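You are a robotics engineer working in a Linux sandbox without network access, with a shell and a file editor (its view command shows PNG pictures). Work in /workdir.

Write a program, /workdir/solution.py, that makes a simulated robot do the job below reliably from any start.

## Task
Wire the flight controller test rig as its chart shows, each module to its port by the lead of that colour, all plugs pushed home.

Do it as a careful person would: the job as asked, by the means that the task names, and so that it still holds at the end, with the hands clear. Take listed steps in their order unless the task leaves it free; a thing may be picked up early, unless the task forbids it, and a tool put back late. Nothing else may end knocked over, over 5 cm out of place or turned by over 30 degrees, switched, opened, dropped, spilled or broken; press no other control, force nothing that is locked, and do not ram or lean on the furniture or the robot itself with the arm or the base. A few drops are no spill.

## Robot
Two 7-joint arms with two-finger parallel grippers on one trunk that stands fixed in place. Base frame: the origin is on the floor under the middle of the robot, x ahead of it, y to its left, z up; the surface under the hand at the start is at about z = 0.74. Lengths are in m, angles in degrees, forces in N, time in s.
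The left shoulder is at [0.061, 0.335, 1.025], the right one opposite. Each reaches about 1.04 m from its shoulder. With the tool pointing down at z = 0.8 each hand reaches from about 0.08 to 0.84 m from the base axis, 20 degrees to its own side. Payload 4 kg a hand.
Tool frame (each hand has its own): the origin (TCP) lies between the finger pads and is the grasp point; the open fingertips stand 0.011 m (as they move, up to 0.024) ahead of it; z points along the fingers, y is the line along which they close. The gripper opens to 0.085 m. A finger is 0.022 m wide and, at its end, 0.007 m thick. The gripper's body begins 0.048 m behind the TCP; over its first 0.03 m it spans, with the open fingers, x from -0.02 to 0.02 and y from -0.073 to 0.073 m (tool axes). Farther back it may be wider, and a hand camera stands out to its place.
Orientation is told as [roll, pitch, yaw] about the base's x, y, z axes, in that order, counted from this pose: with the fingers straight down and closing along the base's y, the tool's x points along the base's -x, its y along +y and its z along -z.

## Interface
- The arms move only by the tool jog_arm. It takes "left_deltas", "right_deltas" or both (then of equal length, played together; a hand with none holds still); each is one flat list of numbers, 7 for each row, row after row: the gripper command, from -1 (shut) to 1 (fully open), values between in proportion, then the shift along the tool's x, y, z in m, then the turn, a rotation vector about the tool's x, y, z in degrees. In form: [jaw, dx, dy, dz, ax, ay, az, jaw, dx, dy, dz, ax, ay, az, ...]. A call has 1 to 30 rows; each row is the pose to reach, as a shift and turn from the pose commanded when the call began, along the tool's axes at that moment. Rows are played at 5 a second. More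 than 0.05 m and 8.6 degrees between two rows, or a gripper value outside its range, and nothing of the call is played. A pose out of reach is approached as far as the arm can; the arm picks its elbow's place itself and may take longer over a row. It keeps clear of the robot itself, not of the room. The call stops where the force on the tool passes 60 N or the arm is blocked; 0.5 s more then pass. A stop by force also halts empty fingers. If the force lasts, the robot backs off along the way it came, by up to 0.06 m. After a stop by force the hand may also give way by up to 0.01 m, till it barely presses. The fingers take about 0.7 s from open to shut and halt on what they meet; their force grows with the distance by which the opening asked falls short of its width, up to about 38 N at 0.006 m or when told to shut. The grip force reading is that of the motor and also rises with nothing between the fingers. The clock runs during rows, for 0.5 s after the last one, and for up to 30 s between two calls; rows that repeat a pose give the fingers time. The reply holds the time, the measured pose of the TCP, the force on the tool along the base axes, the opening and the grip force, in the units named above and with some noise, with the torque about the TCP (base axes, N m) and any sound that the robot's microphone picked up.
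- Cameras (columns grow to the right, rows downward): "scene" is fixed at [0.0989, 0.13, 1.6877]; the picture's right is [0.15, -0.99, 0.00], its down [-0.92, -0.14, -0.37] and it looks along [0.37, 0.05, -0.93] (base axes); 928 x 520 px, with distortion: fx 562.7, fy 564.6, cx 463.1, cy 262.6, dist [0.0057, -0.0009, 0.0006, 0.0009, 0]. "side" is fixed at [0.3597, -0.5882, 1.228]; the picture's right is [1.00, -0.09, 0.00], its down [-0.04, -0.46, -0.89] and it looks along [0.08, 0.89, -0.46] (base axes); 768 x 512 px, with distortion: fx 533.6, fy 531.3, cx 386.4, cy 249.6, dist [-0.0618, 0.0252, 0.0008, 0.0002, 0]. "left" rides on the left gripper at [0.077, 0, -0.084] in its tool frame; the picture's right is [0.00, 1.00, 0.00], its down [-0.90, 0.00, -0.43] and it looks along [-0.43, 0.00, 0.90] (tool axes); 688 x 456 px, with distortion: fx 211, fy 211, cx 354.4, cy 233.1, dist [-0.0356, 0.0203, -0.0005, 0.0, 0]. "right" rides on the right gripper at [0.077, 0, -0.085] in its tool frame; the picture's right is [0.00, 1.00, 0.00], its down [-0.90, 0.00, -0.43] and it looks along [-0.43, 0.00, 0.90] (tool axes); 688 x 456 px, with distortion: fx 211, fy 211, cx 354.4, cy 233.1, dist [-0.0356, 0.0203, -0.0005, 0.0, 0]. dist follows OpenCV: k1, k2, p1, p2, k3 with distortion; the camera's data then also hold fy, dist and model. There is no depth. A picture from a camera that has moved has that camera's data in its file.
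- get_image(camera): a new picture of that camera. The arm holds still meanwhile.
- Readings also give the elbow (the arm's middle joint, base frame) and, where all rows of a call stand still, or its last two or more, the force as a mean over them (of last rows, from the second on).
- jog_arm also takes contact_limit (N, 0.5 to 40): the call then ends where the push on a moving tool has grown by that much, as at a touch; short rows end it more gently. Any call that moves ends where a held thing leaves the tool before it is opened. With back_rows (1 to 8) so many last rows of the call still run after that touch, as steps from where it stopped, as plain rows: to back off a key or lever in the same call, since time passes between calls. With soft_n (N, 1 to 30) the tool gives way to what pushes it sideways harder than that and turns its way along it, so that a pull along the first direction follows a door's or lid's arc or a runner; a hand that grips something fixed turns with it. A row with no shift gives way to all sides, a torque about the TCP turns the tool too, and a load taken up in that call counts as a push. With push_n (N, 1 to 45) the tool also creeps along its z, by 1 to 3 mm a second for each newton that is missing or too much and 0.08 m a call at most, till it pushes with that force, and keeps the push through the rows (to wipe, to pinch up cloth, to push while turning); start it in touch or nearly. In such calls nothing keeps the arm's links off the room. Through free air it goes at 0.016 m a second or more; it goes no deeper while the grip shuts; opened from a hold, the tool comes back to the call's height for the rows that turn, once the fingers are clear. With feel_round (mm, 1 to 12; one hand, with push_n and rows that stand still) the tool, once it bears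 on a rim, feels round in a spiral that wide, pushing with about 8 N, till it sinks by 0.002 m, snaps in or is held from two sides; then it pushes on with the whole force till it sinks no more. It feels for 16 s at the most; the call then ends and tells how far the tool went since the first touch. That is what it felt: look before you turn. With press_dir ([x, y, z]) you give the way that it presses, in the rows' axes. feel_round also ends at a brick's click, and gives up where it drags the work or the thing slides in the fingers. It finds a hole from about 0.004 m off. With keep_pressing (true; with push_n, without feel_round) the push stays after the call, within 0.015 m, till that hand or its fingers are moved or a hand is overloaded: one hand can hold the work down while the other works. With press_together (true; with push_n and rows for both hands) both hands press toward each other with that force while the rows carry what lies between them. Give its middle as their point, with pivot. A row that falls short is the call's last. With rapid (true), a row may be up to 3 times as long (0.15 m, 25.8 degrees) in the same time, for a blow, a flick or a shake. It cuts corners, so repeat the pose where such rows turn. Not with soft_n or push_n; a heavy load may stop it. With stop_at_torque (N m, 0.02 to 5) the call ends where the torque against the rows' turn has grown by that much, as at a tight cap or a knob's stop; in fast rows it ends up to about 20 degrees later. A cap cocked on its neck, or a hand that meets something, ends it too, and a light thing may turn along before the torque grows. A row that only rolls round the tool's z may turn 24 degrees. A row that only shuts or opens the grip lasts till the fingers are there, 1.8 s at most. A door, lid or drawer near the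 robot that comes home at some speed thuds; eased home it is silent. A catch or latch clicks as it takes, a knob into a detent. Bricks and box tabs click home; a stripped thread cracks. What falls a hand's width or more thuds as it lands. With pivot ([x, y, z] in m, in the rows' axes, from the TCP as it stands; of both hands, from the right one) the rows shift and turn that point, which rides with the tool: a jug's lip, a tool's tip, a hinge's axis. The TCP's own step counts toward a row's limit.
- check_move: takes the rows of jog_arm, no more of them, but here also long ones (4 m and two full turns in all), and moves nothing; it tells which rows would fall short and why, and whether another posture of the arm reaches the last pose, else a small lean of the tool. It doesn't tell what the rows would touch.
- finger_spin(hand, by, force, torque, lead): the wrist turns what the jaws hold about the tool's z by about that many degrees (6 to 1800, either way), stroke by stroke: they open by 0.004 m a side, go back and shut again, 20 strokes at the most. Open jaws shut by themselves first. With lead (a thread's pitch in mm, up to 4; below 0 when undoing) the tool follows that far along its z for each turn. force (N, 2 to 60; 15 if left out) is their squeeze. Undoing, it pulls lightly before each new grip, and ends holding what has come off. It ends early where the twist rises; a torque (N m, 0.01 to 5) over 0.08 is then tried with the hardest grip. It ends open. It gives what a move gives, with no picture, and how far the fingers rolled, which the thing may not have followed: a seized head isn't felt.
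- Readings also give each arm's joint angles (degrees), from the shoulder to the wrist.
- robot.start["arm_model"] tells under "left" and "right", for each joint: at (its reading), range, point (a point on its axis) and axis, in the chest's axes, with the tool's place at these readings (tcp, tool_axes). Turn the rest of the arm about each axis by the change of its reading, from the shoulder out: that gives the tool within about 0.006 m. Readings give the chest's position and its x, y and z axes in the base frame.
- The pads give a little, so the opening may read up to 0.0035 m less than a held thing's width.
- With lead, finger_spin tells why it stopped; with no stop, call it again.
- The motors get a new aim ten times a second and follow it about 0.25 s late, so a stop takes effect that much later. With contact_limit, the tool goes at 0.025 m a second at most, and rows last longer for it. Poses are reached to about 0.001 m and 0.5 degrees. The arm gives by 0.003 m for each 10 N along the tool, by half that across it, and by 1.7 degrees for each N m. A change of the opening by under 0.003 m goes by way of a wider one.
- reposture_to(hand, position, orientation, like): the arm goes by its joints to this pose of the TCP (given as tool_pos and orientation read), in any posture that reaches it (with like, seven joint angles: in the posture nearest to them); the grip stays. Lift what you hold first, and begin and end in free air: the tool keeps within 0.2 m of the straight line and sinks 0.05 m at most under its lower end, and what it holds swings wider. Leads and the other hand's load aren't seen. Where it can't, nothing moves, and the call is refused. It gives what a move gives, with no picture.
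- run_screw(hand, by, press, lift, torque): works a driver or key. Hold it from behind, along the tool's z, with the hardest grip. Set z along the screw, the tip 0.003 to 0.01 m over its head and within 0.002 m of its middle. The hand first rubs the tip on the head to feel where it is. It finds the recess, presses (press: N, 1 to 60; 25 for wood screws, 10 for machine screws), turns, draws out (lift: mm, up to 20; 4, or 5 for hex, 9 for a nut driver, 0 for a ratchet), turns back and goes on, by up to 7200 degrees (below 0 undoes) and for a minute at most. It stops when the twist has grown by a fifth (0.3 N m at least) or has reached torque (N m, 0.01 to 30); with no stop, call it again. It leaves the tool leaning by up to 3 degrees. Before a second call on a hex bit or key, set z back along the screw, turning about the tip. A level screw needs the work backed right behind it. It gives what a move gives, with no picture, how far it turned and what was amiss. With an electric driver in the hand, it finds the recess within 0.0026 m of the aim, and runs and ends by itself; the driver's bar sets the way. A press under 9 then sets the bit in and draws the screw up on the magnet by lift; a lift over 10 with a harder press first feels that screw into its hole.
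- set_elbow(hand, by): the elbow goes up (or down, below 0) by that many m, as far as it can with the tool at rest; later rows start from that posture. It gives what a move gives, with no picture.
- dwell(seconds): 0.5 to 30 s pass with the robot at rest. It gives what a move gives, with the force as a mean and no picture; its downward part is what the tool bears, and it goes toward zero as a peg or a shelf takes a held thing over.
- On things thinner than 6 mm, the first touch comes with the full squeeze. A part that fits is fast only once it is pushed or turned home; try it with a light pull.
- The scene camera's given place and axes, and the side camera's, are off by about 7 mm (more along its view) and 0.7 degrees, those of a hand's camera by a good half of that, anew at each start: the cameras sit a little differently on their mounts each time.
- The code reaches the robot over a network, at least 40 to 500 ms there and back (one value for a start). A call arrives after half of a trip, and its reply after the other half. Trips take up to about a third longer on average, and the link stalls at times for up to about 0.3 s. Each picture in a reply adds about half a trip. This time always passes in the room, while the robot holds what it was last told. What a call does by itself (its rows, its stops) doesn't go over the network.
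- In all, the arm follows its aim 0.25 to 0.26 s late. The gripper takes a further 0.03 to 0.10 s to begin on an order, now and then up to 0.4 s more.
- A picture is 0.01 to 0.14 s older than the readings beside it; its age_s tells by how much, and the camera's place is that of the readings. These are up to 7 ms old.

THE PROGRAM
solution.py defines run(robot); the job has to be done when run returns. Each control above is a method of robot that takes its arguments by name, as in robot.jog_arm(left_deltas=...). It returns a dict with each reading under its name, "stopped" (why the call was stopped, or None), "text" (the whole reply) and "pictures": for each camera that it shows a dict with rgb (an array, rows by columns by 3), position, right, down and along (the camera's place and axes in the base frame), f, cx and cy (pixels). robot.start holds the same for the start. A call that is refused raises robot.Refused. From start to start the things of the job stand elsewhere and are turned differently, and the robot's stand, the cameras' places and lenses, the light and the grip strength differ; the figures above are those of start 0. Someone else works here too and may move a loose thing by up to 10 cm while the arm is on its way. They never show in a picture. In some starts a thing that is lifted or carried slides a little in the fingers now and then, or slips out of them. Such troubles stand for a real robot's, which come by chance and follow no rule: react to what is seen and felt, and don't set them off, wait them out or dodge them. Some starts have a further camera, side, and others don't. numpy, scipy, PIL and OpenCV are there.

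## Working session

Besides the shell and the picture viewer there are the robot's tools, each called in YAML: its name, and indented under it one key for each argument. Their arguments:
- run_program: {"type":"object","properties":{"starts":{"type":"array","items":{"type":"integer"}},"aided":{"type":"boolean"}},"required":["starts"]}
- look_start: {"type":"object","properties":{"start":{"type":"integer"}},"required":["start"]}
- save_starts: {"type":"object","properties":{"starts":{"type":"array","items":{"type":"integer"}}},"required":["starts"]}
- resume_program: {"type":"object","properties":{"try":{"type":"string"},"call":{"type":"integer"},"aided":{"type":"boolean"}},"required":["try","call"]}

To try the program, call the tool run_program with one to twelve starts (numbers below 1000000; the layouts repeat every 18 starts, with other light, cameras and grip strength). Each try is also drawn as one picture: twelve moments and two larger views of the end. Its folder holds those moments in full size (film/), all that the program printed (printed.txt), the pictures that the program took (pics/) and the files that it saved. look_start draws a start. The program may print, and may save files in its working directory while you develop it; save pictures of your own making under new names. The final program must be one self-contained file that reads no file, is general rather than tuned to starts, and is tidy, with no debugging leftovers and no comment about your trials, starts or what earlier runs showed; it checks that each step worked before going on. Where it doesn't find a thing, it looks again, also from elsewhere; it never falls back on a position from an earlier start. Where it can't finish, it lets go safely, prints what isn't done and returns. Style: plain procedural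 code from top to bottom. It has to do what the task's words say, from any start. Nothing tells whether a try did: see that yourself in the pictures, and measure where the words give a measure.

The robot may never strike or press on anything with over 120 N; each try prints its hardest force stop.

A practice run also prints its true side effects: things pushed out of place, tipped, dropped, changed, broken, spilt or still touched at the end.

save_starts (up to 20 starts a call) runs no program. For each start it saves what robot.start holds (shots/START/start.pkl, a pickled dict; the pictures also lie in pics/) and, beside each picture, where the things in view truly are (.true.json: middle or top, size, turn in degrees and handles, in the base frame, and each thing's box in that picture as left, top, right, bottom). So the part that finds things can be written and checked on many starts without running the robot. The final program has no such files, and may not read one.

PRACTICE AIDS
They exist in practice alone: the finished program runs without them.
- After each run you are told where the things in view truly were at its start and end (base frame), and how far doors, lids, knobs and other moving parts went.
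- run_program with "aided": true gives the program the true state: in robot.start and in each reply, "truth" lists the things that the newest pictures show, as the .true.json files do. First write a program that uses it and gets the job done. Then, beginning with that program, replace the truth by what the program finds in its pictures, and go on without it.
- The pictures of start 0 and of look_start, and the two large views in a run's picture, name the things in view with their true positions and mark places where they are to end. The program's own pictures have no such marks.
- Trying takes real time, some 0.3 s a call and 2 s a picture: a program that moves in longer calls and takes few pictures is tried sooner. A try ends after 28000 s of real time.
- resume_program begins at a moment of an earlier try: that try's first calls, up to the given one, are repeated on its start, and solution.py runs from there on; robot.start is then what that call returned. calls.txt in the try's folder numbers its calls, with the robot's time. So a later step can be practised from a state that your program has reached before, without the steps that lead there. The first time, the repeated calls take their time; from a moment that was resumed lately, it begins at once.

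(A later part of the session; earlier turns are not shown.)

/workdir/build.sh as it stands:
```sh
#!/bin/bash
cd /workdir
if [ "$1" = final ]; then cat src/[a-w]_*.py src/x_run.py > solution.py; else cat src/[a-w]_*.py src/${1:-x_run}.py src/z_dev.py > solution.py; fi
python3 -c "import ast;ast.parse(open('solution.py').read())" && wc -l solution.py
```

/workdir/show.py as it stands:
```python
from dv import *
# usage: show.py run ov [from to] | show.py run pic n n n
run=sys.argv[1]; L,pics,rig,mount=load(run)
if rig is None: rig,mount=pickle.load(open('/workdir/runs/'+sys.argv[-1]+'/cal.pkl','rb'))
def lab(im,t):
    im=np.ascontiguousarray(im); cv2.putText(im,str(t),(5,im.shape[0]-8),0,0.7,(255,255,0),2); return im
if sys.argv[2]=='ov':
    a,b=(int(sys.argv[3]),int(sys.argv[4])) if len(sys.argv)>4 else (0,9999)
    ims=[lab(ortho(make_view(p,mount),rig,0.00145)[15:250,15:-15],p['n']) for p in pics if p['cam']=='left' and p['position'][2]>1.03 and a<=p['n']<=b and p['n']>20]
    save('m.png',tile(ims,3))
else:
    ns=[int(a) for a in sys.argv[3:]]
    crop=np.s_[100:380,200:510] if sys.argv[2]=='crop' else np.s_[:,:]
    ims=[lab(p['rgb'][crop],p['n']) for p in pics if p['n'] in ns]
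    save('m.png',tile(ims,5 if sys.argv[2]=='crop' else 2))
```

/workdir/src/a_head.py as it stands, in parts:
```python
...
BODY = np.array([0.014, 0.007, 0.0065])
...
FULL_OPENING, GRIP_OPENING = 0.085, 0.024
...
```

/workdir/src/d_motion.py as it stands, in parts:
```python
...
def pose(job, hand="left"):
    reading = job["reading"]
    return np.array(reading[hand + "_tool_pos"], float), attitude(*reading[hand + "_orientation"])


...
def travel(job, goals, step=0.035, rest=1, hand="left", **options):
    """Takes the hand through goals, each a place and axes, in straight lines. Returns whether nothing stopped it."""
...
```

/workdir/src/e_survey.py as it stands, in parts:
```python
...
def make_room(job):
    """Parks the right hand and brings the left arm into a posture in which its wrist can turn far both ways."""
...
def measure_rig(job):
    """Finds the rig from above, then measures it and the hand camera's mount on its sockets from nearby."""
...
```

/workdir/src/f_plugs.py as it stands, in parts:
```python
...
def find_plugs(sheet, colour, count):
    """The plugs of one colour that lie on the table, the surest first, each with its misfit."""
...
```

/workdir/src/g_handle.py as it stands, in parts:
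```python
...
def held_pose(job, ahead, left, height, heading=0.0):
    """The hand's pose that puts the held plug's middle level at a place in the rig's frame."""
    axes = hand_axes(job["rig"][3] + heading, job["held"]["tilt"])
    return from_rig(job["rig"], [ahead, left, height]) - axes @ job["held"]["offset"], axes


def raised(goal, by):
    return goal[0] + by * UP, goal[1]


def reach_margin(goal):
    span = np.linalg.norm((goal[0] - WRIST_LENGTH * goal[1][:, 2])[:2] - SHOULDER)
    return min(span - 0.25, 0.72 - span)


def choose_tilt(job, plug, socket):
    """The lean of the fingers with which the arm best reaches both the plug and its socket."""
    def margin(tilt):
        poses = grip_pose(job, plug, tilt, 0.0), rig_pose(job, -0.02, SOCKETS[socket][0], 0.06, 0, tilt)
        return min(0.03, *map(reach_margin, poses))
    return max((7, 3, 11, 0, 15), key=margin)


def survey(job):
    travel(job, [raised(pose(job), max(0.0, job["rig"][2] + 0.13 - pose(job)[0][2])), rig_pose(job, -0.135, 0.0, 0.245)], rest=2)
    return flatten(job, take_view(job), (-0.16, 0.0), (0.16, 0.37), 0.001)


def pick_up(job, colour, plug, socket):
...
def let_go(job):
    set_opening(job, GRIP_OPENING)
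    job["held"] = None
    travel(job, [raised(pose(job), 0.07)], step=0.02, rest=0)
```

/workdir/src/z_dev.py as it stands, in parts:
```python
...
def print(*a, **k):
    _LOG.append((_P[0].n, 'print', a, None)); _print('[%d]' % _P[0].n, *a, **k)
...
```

View /workdir/tmp/m1.png

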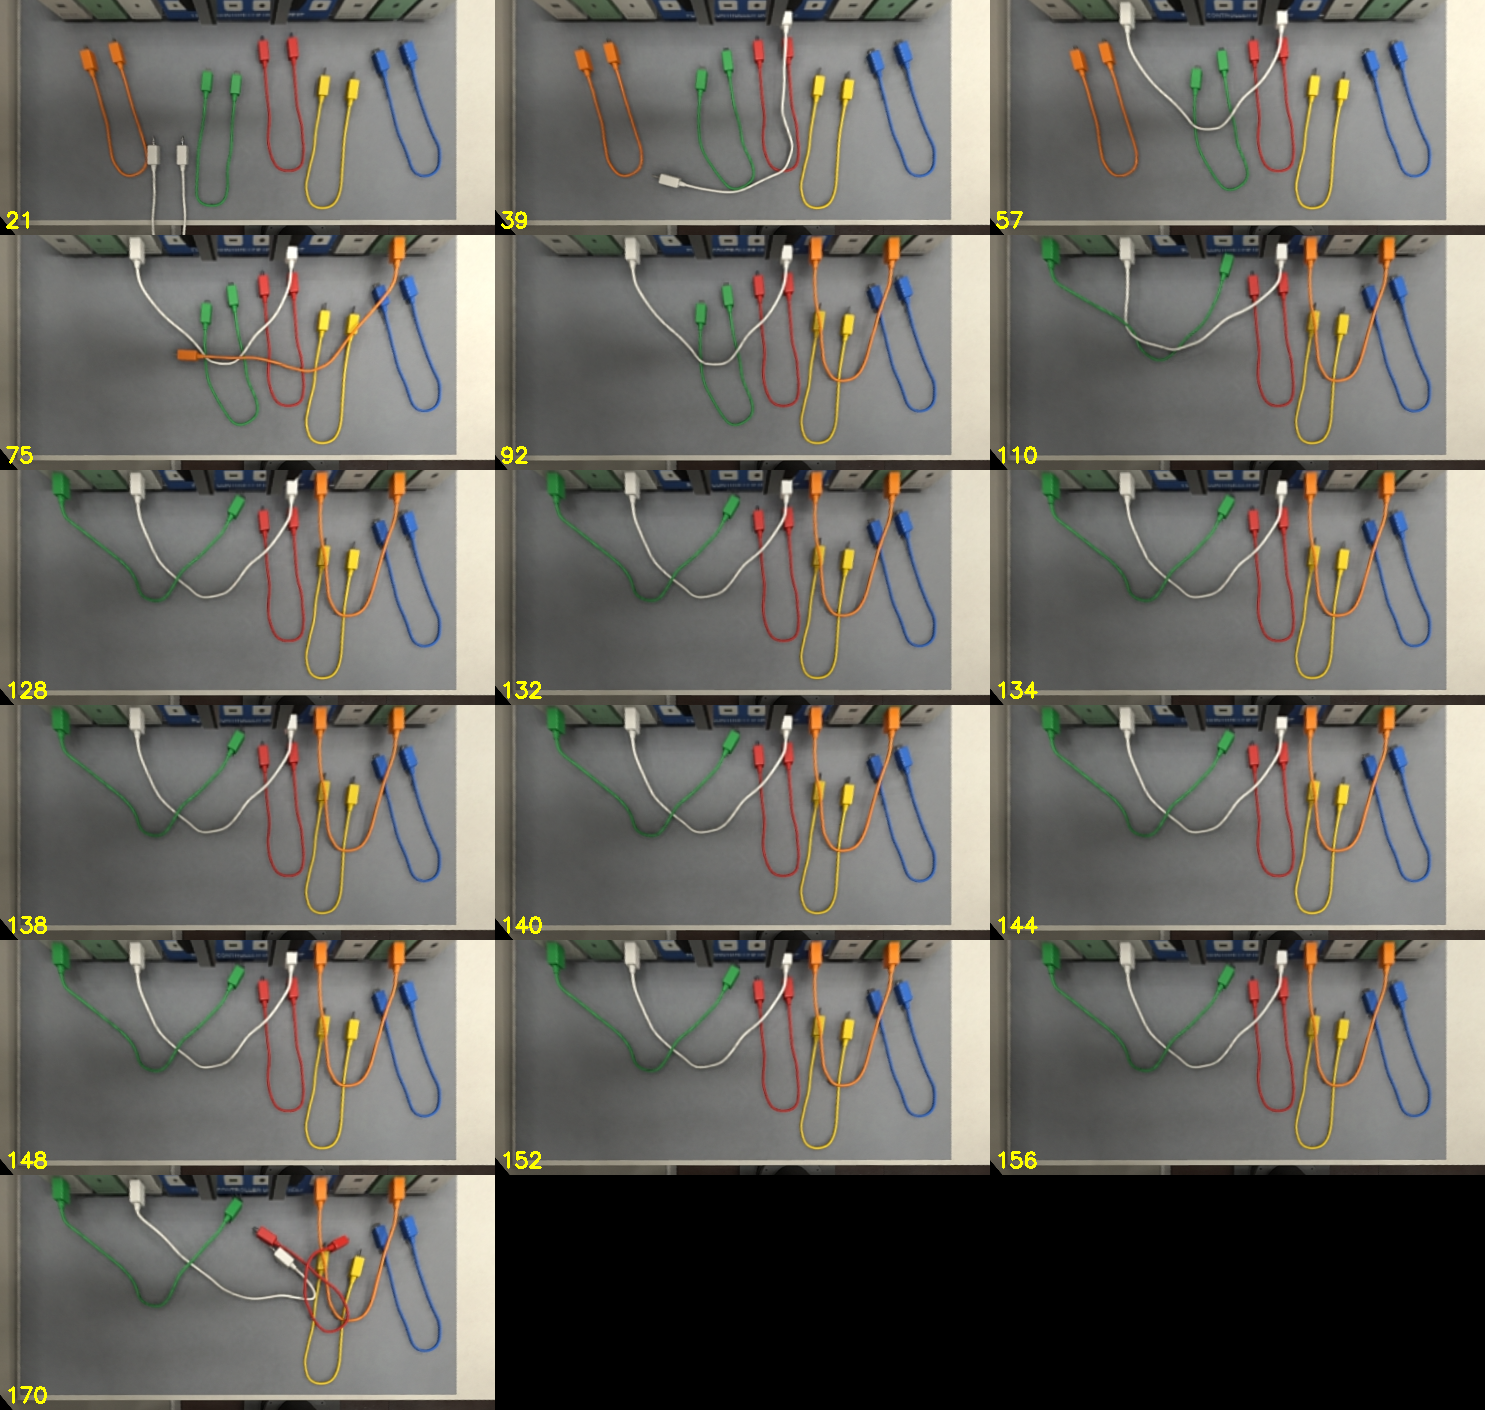

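View /workdir/tmp/m.png

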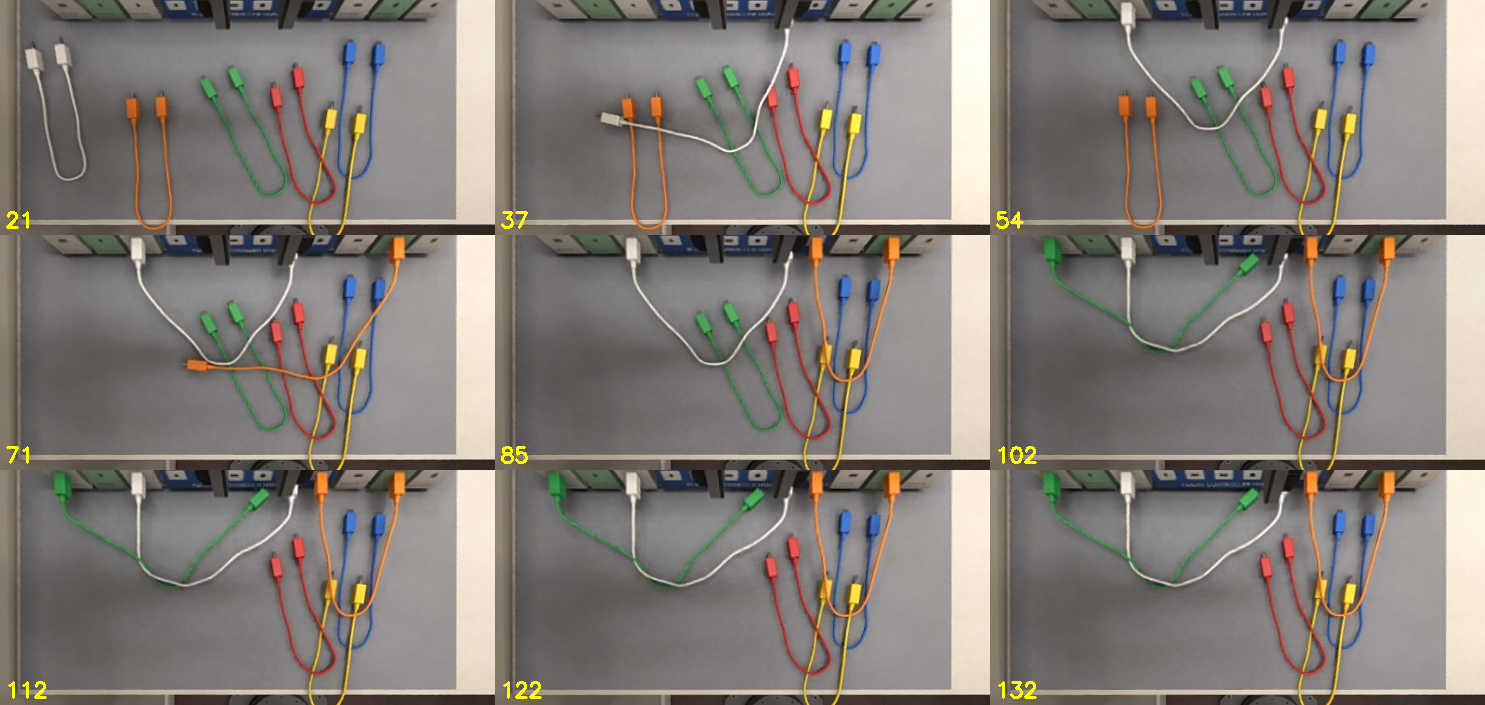

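```bash
cd /workdir && cat > src/x_back.py <<'EOF'


def run(robot):
    job = {"robot": robot, "reading": robot.start, "opening": {"left": FULL_OPENING, "right": FULL_OPENING},
           "heard": [], "mount": np.zeros(6), "rig": None, "held": None}
    make_room(job)
    measure_rig(job)
    job["opening"]["left"] = GRIP_OPENING
    for colour in ("white", "orange", "yellow", "blue", "red", "green"):
        plugs = sorted((plug for plug, _ in find_plugs(survey(job), colour, 2)), key=lambda plug: abs(plug[1]))
        print(colour, plugs)
        if len(plugs) < 2: continue
        plug = plugs[0]
        if plug[0] < -0.19: continue
        if not pick_up(job, colour, plug, "C"): 
            travel(job, [raised(pose(job), 0.07)]); continue
        d = 0.215
        while True:
            goal = held_pose(job, -d, plug[1] - (d + plug[0]) * np.tan(np.radians(plug[2] * 0.5)), BODY[2] + 0.003, 0.0)
            if reach_margin(goal) > -0.005: break
            d -= 0.005
        travel(job, [raised(pose(job), 0.004), goal, raised(goal, -0.003)], step=0.012)
        print("back", d, job["reading"]["left_ft_force"], pose(job)[0] - goal[0], job["reading"]["left_joint angles"], job["reading"]["stopped"])
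        let_go(job)
    survey(job)
EOF
sed -i 's/return max((7, 3, 11, 0, 15), key=margin)/return 0/' src/g_handle.py; ./build.sh x_back
```

```text
598 solution.py
```

run_program:
  starts: [0,2,5]

```text
start 0: the program ran to its end; ended at 137 s after 90 calls; force stops 0; side effects: none; picture: runs/010_start0/film.png
truly, at the start (base frame, m): green lead middle [0.319, 0.224, 0.742]; green plug middle [0.423, 0.238, 0.746], turned -94.0 degrees; green plug middle [0.421, 0.196, 0.746], turned -94.0 degrees; yellow lead middle [0.318, 0.0, 0.743]; yellow plug middle [0.404, 0.055, 0.746], turned -73.0 degrees; yellow plug middle [0.429, 0.023, 0.747], turned -72.0 degrees; white lead middle [0.371, 0.393, 0.742]; white plug middle [0.459, 0.457, 0.746], turned -65.0 degrees; white plug middle [0.477, 0.419, 0.746], turned -65.0 degrees; blue lead middle [0.337, -0.135, 0.742]; blue plug middle [0.416, -0.066, 0.746], turned -60.0 degrees; blue plug middle [0.437, -0.102, 0.746], turned -60.0 degrees; orange lead middle [0.311, 0.323, 0.742]; orange plug middle [0.418, 0.326, 0.746], turned -100.0 degrees; orange plug middle [0.41, 0.284, 0.746], turned -100.0 degrees; red lead middle [0.405, 0.012, 0.742]
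truly, at the end (base frame, m): green lead middle [0.299, 0.273, 0.742]; green plug middle [0.415, 0.24, 0.746], turned -110.0 degrees; green plug middle [0.346, 0.189, 0.746], turned -124.0 degrees; yellow lead middle [0.252, -0.06, 0.741]; yellow plug middle [0.294, 0.053, 0.746], turned -33.0 degrees; yellow plug middle [0.312, 0.007, 0.746], turned -11.0 degrees; white lead middle [0.302, 0.45, 0.742]; white plug middle [0.429, 0.452, 0.746], turned -96.0 degrees; white plug middle [0.363, 0.361, 0.746], turned -121.0 degrees; blue lead middle [0.334, -0.171, 0.742]; blue plug middle [0.344, -0.074, 0.746], turned -36.0 degrees; blue plug middle [0.436, -0.104, 0.746], turned -53.0 degrees; orange lead middle [0.298, 0.361, 0.742]; orange plug middle [0.414, 0.327, 0.746], turned -110.0 degrees; orange plug middle [0.35, 0.279, 0.746], turned -122.0 degrees; red lead middle [0.327, -0.036, 0.742]
, 0.5] None
[26] shut 0.0141 37.8 [-0.1, -0.4, 0.6] {'colour': 'white', 'tilt': 0, 'offset': array([-0.0032,  0.    ,  0.0222])}
[28] back 0.215 [-0.4, -0.6, -0.1] [ 0.0001  0.0002 -0.0016] [33.6, 48.5, 68.3, 139.5, 107.7, -46.9, 90.4] None
[32] orange [array([-0.1376,  0.1287, -9.6943]), array([-0.13  ,  0.1698, -9.5224])]
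[34] hover orange [-0.1376  0.1287 -9.6943] [ -0.1387   0.1293 -11.03  ] 0.03 tilt 0
[36] down [ 0.0005 -0.0005  0.0001] [0.1, 0.2, 0.1] None
[37] shut 0.0142 38.2 [0.0, 0.6, -0.1] {'colour': 'orange', 'tilt': 0, 'offset': array([-0.003 ,  0.    ,  0.0222])}
[39] back 0.215 [0.2, 0.0, -0.1] [ 0.0012 -0.0008 -0.0032] [56.1, 53.3, 74.3, 140.2, 105.4, -53.4, 73.9] None
[43] yellow [array([-0.1459, -0.1007, 15.0484]), array([-0.1215, -0.1337, 17.2996])]
[45] hover yellow [-0.1459 -0.1007 15.0484] [-0.1472 -0.1009 16.2018] 0.03 tilt 0
[47] down [-0.0015 -0.0001 -0.0011] [-0.7, -0.5, 0.6] None
[49] shut 0.0141 38.0 [-0.9, -0.1, 1.2] {'colour': 'yellow', 'tilt': 0, 'offset': array([-0.003 , -0.    ,  0.0223])}
[51] back 0.215 [-0.2, 0.4, 0.5] [-0.0002 -0.0019 -0.0026] [92.6, 67.7, 81.5, 117.9, 106.6, -73.0, 20.6] None
[55] blue [array([-0.131 , -0.2196, 30.58  ]), array([-0.1102, -0.2558, 31.1883])]
[57] hover blue [-0.131  -0.2196 30.58  ] [-0.1317 -0.2211 29.7106] 0.01 tilt 0
[59] down [-0.      0.0003  0.0002] [-0.4, 0.4, 0.3] None
[60] shut 0.0142 37.8 [0.0, -0.4, 0.0] {'colour': 'blue', 'tilt': 0, 'offset': array([-0.0034, -0.    ,  0.0219])}
[62] back 0.215 [-1.0, -1.0, 0.3] [ 0.0001  0.0003 -0.0031] [97.2, 73.6, 82.0, 97.6, 105.3, -80.0, -2.2] None
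[66] red [array([-0.0363, -0.1263, -5.1233]), array([-0.0405, -0.1684, -1.6082])]
[68] hover red [-0.0363 -0.1263 -5.1233] [-0.0374 -0.1257 -4.5599] 0.02 tilt 0
[70] down [-0.0011  0.0006  0.0006] [-0.1, 0.2, -0.6] None
[72] shut 0.0141 37.6 [0.1, 0.6, 0.2] {'colour': 'red', 'tilt': 0, 'offset': array([-0.0039,  0.    ,  0.0215])}
[74] back 0.215 [0.6, 0.3, -0.7] [-0.0002 -0.0005 -0.0035] [93.1, 66.4, 79.5, 117.2, 107.3, -70.6, 18.9] None
[78] green [array([-0.1267,  0.04  , -4.1134]), array([-0.1237,  0.0817, -3.836 ])]
[80] hover green [-0.1267  0.04   -4.1134] [-0.1271  0.0406 -4.1727] 0.01 tilt 0
[82] down [-0.0013 -0.0017 -0.0011] [1.1, 1.0, -0.6] None
[84] shut 0.0137 37.3 [0.4, 0.9, 0.8] {'colour': 'green', 'tilt': 0, 'offset': array([-0.004 ,  0.    ,  0.0223])}
[86] back 0.215 [-0.4, 0.0, 1.7] [ 0.0009 -0.     -0.0031] [73.9, 56.0, 75.5, 135.6, 106.5, -57.0, 52.1] None
real time 179

start 2: the program ran to its end; ended at 154 s after 93 calls; force stops 0; side effects: none; picture: runs/010_start2/film.png
truly, at the start (base frame, m): green lead middle [0.411, 0.146, 0.742]; green plug middle [0.496, 0.211, 0.746], turned -63.0 degrees; green plug middle [0.511, 0.172, 0.746], turned -65.0 degrees; yellow lead middle [0.347, 0.032, 0.743]; yellow plug middle [0.455, 0.036, 0.746], turned -99.0 degrees; yellow plug middle [0.449, -0.006, 0.747], turned -99.0 degrees; white lead middle [0.44, 0.426, 0.742]; white plug middle [0.541, 0.464, 0.746], turned -81.0 degrees; white plug middle [0.548, 0.423, 0.746], turned -81.0 degrees; blue lead middle [0.443, -0.005, 0.742]; blue plug middle [0.547, 0.008, 0.746], turned -95.0 degrees; blue plug middle [0.544, -0.034, 0.746], turned -95.0 degrees; orange lead middle [0.366, 0.295, 0.742]; orange plug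 middle [0.469, 0.321, 0.746], turned -87.0 degrees; orange plug middle [0.471, 0.279, 0.746], turned -87.0 degrees; red lead middle [0.399, 0.071, 0.744]
truly, at the end (base frame, m): green lead middle [0.342, 0.23, 0.742]; green plug middle [0.461, 0.21, 0.746], turned -106.0 degrees; green plug middle [0.393, 0.142, 0.746], turned -123.0 degrees; yellow lead middle [0.308, -0.02, 0.743]; yellow plug middle [0.398, 0.049, 0.746], turned -62.0 degrees; yellow plug middle [0.416, -0.017, 0.746], turned -73.0 degrees; white lead middle [0.393, 0.449, 0.742]; white plug middle [0.534, 0.463, 0.746], turned -87.0 degrees; white plug middle [0.434, 0.364, 0.746], turned -110.0 degrees; blue lead middle [0.342, -0.053, 0.742]; blue plug middle [0.392, 0.023, 0.746], turned -69.0 degrees; blue plug middle [0.467, -0.032, 0.746], turned -72.0 degrees; orange lead middle [0.335, 0.35, 0.742]; orange plug middle [0.453, 0.324, 0.746], turned -109.0 degrees; orange plug middle [0.393, 0.271, 0.746], turned -119.0 degrees; red lead middle [0.334, 0.056, 0.742]
 -0.6] None
[27] shut 0.0137 38.7 [0.0, 0.0, -0.5] {'colour': 'white', 'tilt': 0, 'offset': array([-0.0034,  0.    ,  0.0216])}
[29] back 0.215 [-0.5, 0.6, 2.3] [-0.      0.0014 -0.0032] [31.3, 54.8, 71.0, 129.9, 109.4, -54.9, 86.3] None
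[33] orange [array([-0.1273,  0.1239,  3.5775]), array([-0.1295,  0.1656,  3.2862])]
[35] hover orange [-0.1273  0.1239  3.5775] [-0.1283  0.1244  2.5377] 0.04 tilt 0
[37] down [-0.0009 -0.0006  0.0002] [0.8, 0.2, 0.9] None
[39] shut 0.0139 38.9 [0.0, 0.2, 0.1] {'colour': 'orange', 'tilt': 0, 'offset': array([-0.0031,  0.    ,  0.0218])}
[41] back 0.215 [0.1, -0.1, 0.4] [-0.001   0.0005 -0.0024] [57.4, 59.9, 77.7, 131.0, 107.2, -62.1, 66.1] None
[45] yellow [array([ -0.1449,  -0.1192, -10.3312]), array([-0.1515, -0.1609, -9.7867])]
[47] hover yellow [ -0.1449  -0.1192 -10.3312] [-0.146  -0.1182 -9.8754] 0.03 tilt 0
[49] down [-0.0012 -0.0001 -0.0008] [0.9, 0.1, 0.4] None
[51] shut 0.0141 38.6 [-0.3, 0.4, -0.3] {'colour': 'yellow', 'tilt': 0, 'offset': array([-0.0037, -0.    ,  0.022 ])}
[53] back 0.215 [-1.2, -0.2, 2.2] [-0.0002 -0.0006 -0.003 ] [86.1, 69.0, 80.4, 111.0, 106.9, -74.1, 21.0] None
[57] blue [array([-0.0493, -0.1469, -4.5478]), array([-0.0526, -0.1885, -4.6365])]
[59] hover blue [-0.0493 -0.1469 -4.5478] [-0.0503 -0.1468 -4.2575] 0.01 tilt 0
[61] down [ 0.0014 -0.0006  0.0004] [0.0, -0.7, 0.4] None
[63] shut 0.0141 38.3 [-0.2, -0.1, -0.4] {'colour': 'blue', 'tilt': 0, 'offset': array([-0.0029, -0.    ,  0.021 ])}
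[65] back 0.215 [-1.3, 0.2, 4.1] [-0.0001 -0.0007 -0.002 ] [86.9, 68.1, 77.9, 107.2, 108.3, -72.8, 15.3] None
[69] red [array([-0.1134, -0.0413,  9.4285]), array([-0.1038, -0.0762,  7.2695])]
[71] hover red [-0.1134 -0.0413  9.4285] [-0.1143 -0.0411  9.5134] 0.02 tilt 0
[73] down [0.001  0.0005 0.0007] [-0.3, 0.0, 0.1] None
[75] shut 0.0141 39.1 [-0.7, 0.0, 0.2] {'colour': 'red', 'tilt': 0, 'offset': array([-0.0039,  0.    ,  0.022 ])}
[77] back 0.215 [-0.2, 0.4, 2.1] [-0.0008 -0.0002 -0.0029] [80.6, 64.1, 77.5, 118.9, 108.3, -67.5, 31.5] None
[81] green [array([-0.0858,  0.0172, 22.8628]), array([-0.1015,  0.0557, 26.17  ])]
[83] hover green [-0.0858  0.0172 22.8628] [-0.0862  0.0174 22.8708] 0.01 tilt 0
[85] down [-0.0003 -0.0004  0.0012] [-0.4, 0.1, -0.1] None
[87] shut 0.0142 39.0 [-0.6, -0.3, 0.5] {'colour': 'green', 'tilt': 0, 'offset': array([-0.0036,  0.    ,  0.022 ])}
[89] back 0.215 [0.4, -0.7, 1.2] [ 0.     -0.0009 -0.0031] [76.2, 62.3, 77.1, 123.0, 107.9, -65.3, 39.8] None
real time 197

start 5: the program ran to its end; ended at 140 s after 93 calls; force stops 0; side effects: none; picture: runs/010_start5/film.png
truly, at the start (base frame, m): green lead middle [0.44, 0.318, 0.742]; green plug middle [0.545, 0.316, 0.746], turned -103.0 degrees; green plug middle [0.536, 0.275, 0.746], turned -103.0 degrees; yellow lead middle [0.43, 0.123, 0.743]; yellow plug middle [0.538, 0.117, 0.746], turned -104.0 degrees; yellow plug middle [0.529, 0.079, 0.746], turned -104.0 degrees; white lead middle [0.42, 0.495, 0.742]; white plug middle [0.508, 0.559, 0.746], turned -66.0 degrees; white plug middle [0.525, 0.52, 0.746], turned -66.0 degrees; blue lead middle [0.342, 0.027, 0.742]; blue plug middle [0.446, 0.042, 0.746], turned -94.0 degrees; blue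 plug middle [0.443, 0.0, 0.746], turned -94.0 degrees; orange lead middle [0.365, 0.341, 0.743]; orange plug middle [0.471, 0.346, 0.746], turned -98.0 degrees; orange plug middle [0.465, 0.304, 0.746], turned -99.0 degrees; red lead middle [0.436, 0.177, 0.743]
truly, at the end (base frame, m): green lead middle [0.403, 0.354, 0.742]; green plug middle [0.532, 0.317, 0.746], turned -109.0 degrees; green plug middle [0.402, 0.253, 0.746], turned -136.0 degrees; yellow lead middle [0.308, 0.083, 0.741]; yellow plug middle [0.388, 0.139, 0.747], turned -76.0 degrees; yellow plug middle [0.429, 0.092, 0.746], turned -80.0 degrees; white lead middle [0.355, 0.55, 0.742]; white plug middle [0.482, 0.554, 0.746], turned -95.0 degrees; white plug middle [0.418, 0.463, 0.746], turned -119.0 degrees; blue lead middle [0.319, -0.004, 0.742]; blue plug middle [0.39, 0.05, 0.746], turned -83.0 degrees; blue plug middle [0.44, -0.001, 0.746], turned -85.0 degrees; orange lead middle [0.346, 0.405, 0.742]; orange plug middle [0.459, 0.36, 0.746], turned -132.0 degrees; orange plug middle [0.341, 0.282, 0.746], turned -163.0 degrees; red lead middle [0.349, 0.153, 0.743]
27] shut 0.014 27.6 [0.1, -0.4, 0.1] {'colour': 'white', 'tilt': 0, 'offset': array([-0.0034, -0.    ,  0.0218])}
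[29] back 0.215 [0.2, 0.1, 1.1] [ 0.0011  0.0004 -0.003 ] [13.4, 49.3, 60.4, 124.7, 115.7, -47.5, 90.3] None
[33] orange [array([-0.1336,  0.049 , -9.0832]), array([-0.1276,  0.0907, -7.9616])]
[35] hover orange [-0.1336  0.049  -9.0832] [-0.1341  0.0496 -9.6007] 0.04 tilt 0
[37] down [-0.0007 -0.0007  0.0007] [-0.1, -0.8, 0.1] None
[39] shut 0.0139 27.5 [0.0, 0.0, 0.4] {'colour': 'orange', 'tilt': 0, 'offset': array([-0.0025, -0.    ,  0.0219])}
[41] back 0.215 [0.9, 0.2, 0.0] [-0.0024  0.0003 -0.0022] [47.9, 51.0, 67.3, 132.0, 110.4, -49.8, 68.6] None
[45] yellow [array([ -0.0622,  -0.1379, -14.7888]), array([ -0.0715,  -0.1762, -14.6332])]
[47] hover yellow [ -0.0622  -0.1379 -14.7888] [ -0.0628  -0.1369 -13.7941] 0.03 tilt 0
[49] down [-0.0009 -0.0011  0.0009] [0.2, -0.5, 0.0] None
[51] shut 0.014 27.7 [-0.1, 0.1, 0.3] {'colour': 'yellow', 'tilt': 0, 'offset': array([-0.0032,  0.    ,  0.0219])}
[53] back 0.215 [0.5, 0.9, 2.2] [-0.0017 -0.0009 -0.0029] [75.0, 56.7, 69.7, 121.9, 111.9, -57.7, 34.2] None
[57] blue [array([-0.1508, -0.2132, -3.8654]), array([-0.1534, -0.2549, -3.2361])]
[59] hover blue [-0.1508 -0.2132 -3.8654] [-0.1511 -0.2132 -3.8996] 0.01 tilt 0
[61] down [0.0006 0.0001 0.0001] [0.1, 0.3, -0.1] None
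[63] shut 0.014 27.5 [-0.1, -0.2, 0.5] {'colour': 'blue', 'tilt': 0, 'offset': array([-0.0047,  0.    ,  0.0222])}
[65] back 0.215 [0.3, -0.6, -1.0] [ 0.0004  0.0012 -0.0023] [83.1, 60.1, 69.6, 111.4, 113.6, -62.3, 17.1] None
[69] red [array([-0.1222, -0.0442, 14.7792]), array([-0.1168, -0.0839,  4.6437])]
[71] hover red [-0.1222 -0.0442 14.7792] [-0.1225 -0.0441 14.5802] 0.02 tilt 0
[73] down [ 0.0006 -0.0006  0.0013] [-0.2, -0.4, -0.8] None
[75] shut 0.0137 27.6 [0.1, 0.2, -0.9] {'colour': 'red', 'tilt': 0, 'offset': array([-0.0031, -0.    ,  0.022 ])}
[77] back 0.215 [0.5, 0.1, 0.5] [-0.0002  0.0001 -0.0028] [65.7, 53.0, 67.4, 127.0, 111.7, -52.9, 46.2] None
[81] green [array([ -0.063 ,   0.0197, -17.0449]), array([ -0.052 ,   0.0594, -12.2409])]
[83] hover green [ -0.063    0.0197 -17.0449] [ -0.0624   0.0209 -17.6726] 0.01 tilt 0
[85] down [ 0.0002 -0.0014 -0.0007] [-0.9, 0.0, -0.1] None
[87] shut 0.0136 28.3 [0.3, 0.4, 0.8] {'colour': 'green', 'tilt': 0, 'offset': array([-0.0035, -0.    ,  0.022 ])}
[89] back 0.215 [0.5, -0.3, -0.9] [ 0.0003 -0.0006 -0.003 ] [47.9, 48.2, 62.7, 131.6, 111.9, -45.8, 64.5] None
real time 188
```

```bash
cd /workdir; for s in 0 2 5; do python3 show.py 010_start$s ov; cp tmp/m.png tmp/m$s.png; done; python3 -c "
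import cv2,numpy as np
cv2.imwrite('/workdir/tmp/m.png',np.vstack([cv2.imread(f'/workdir/tmp/m{s}.png') for s in (0,2,5)]))"
```

```text
(no output)
```

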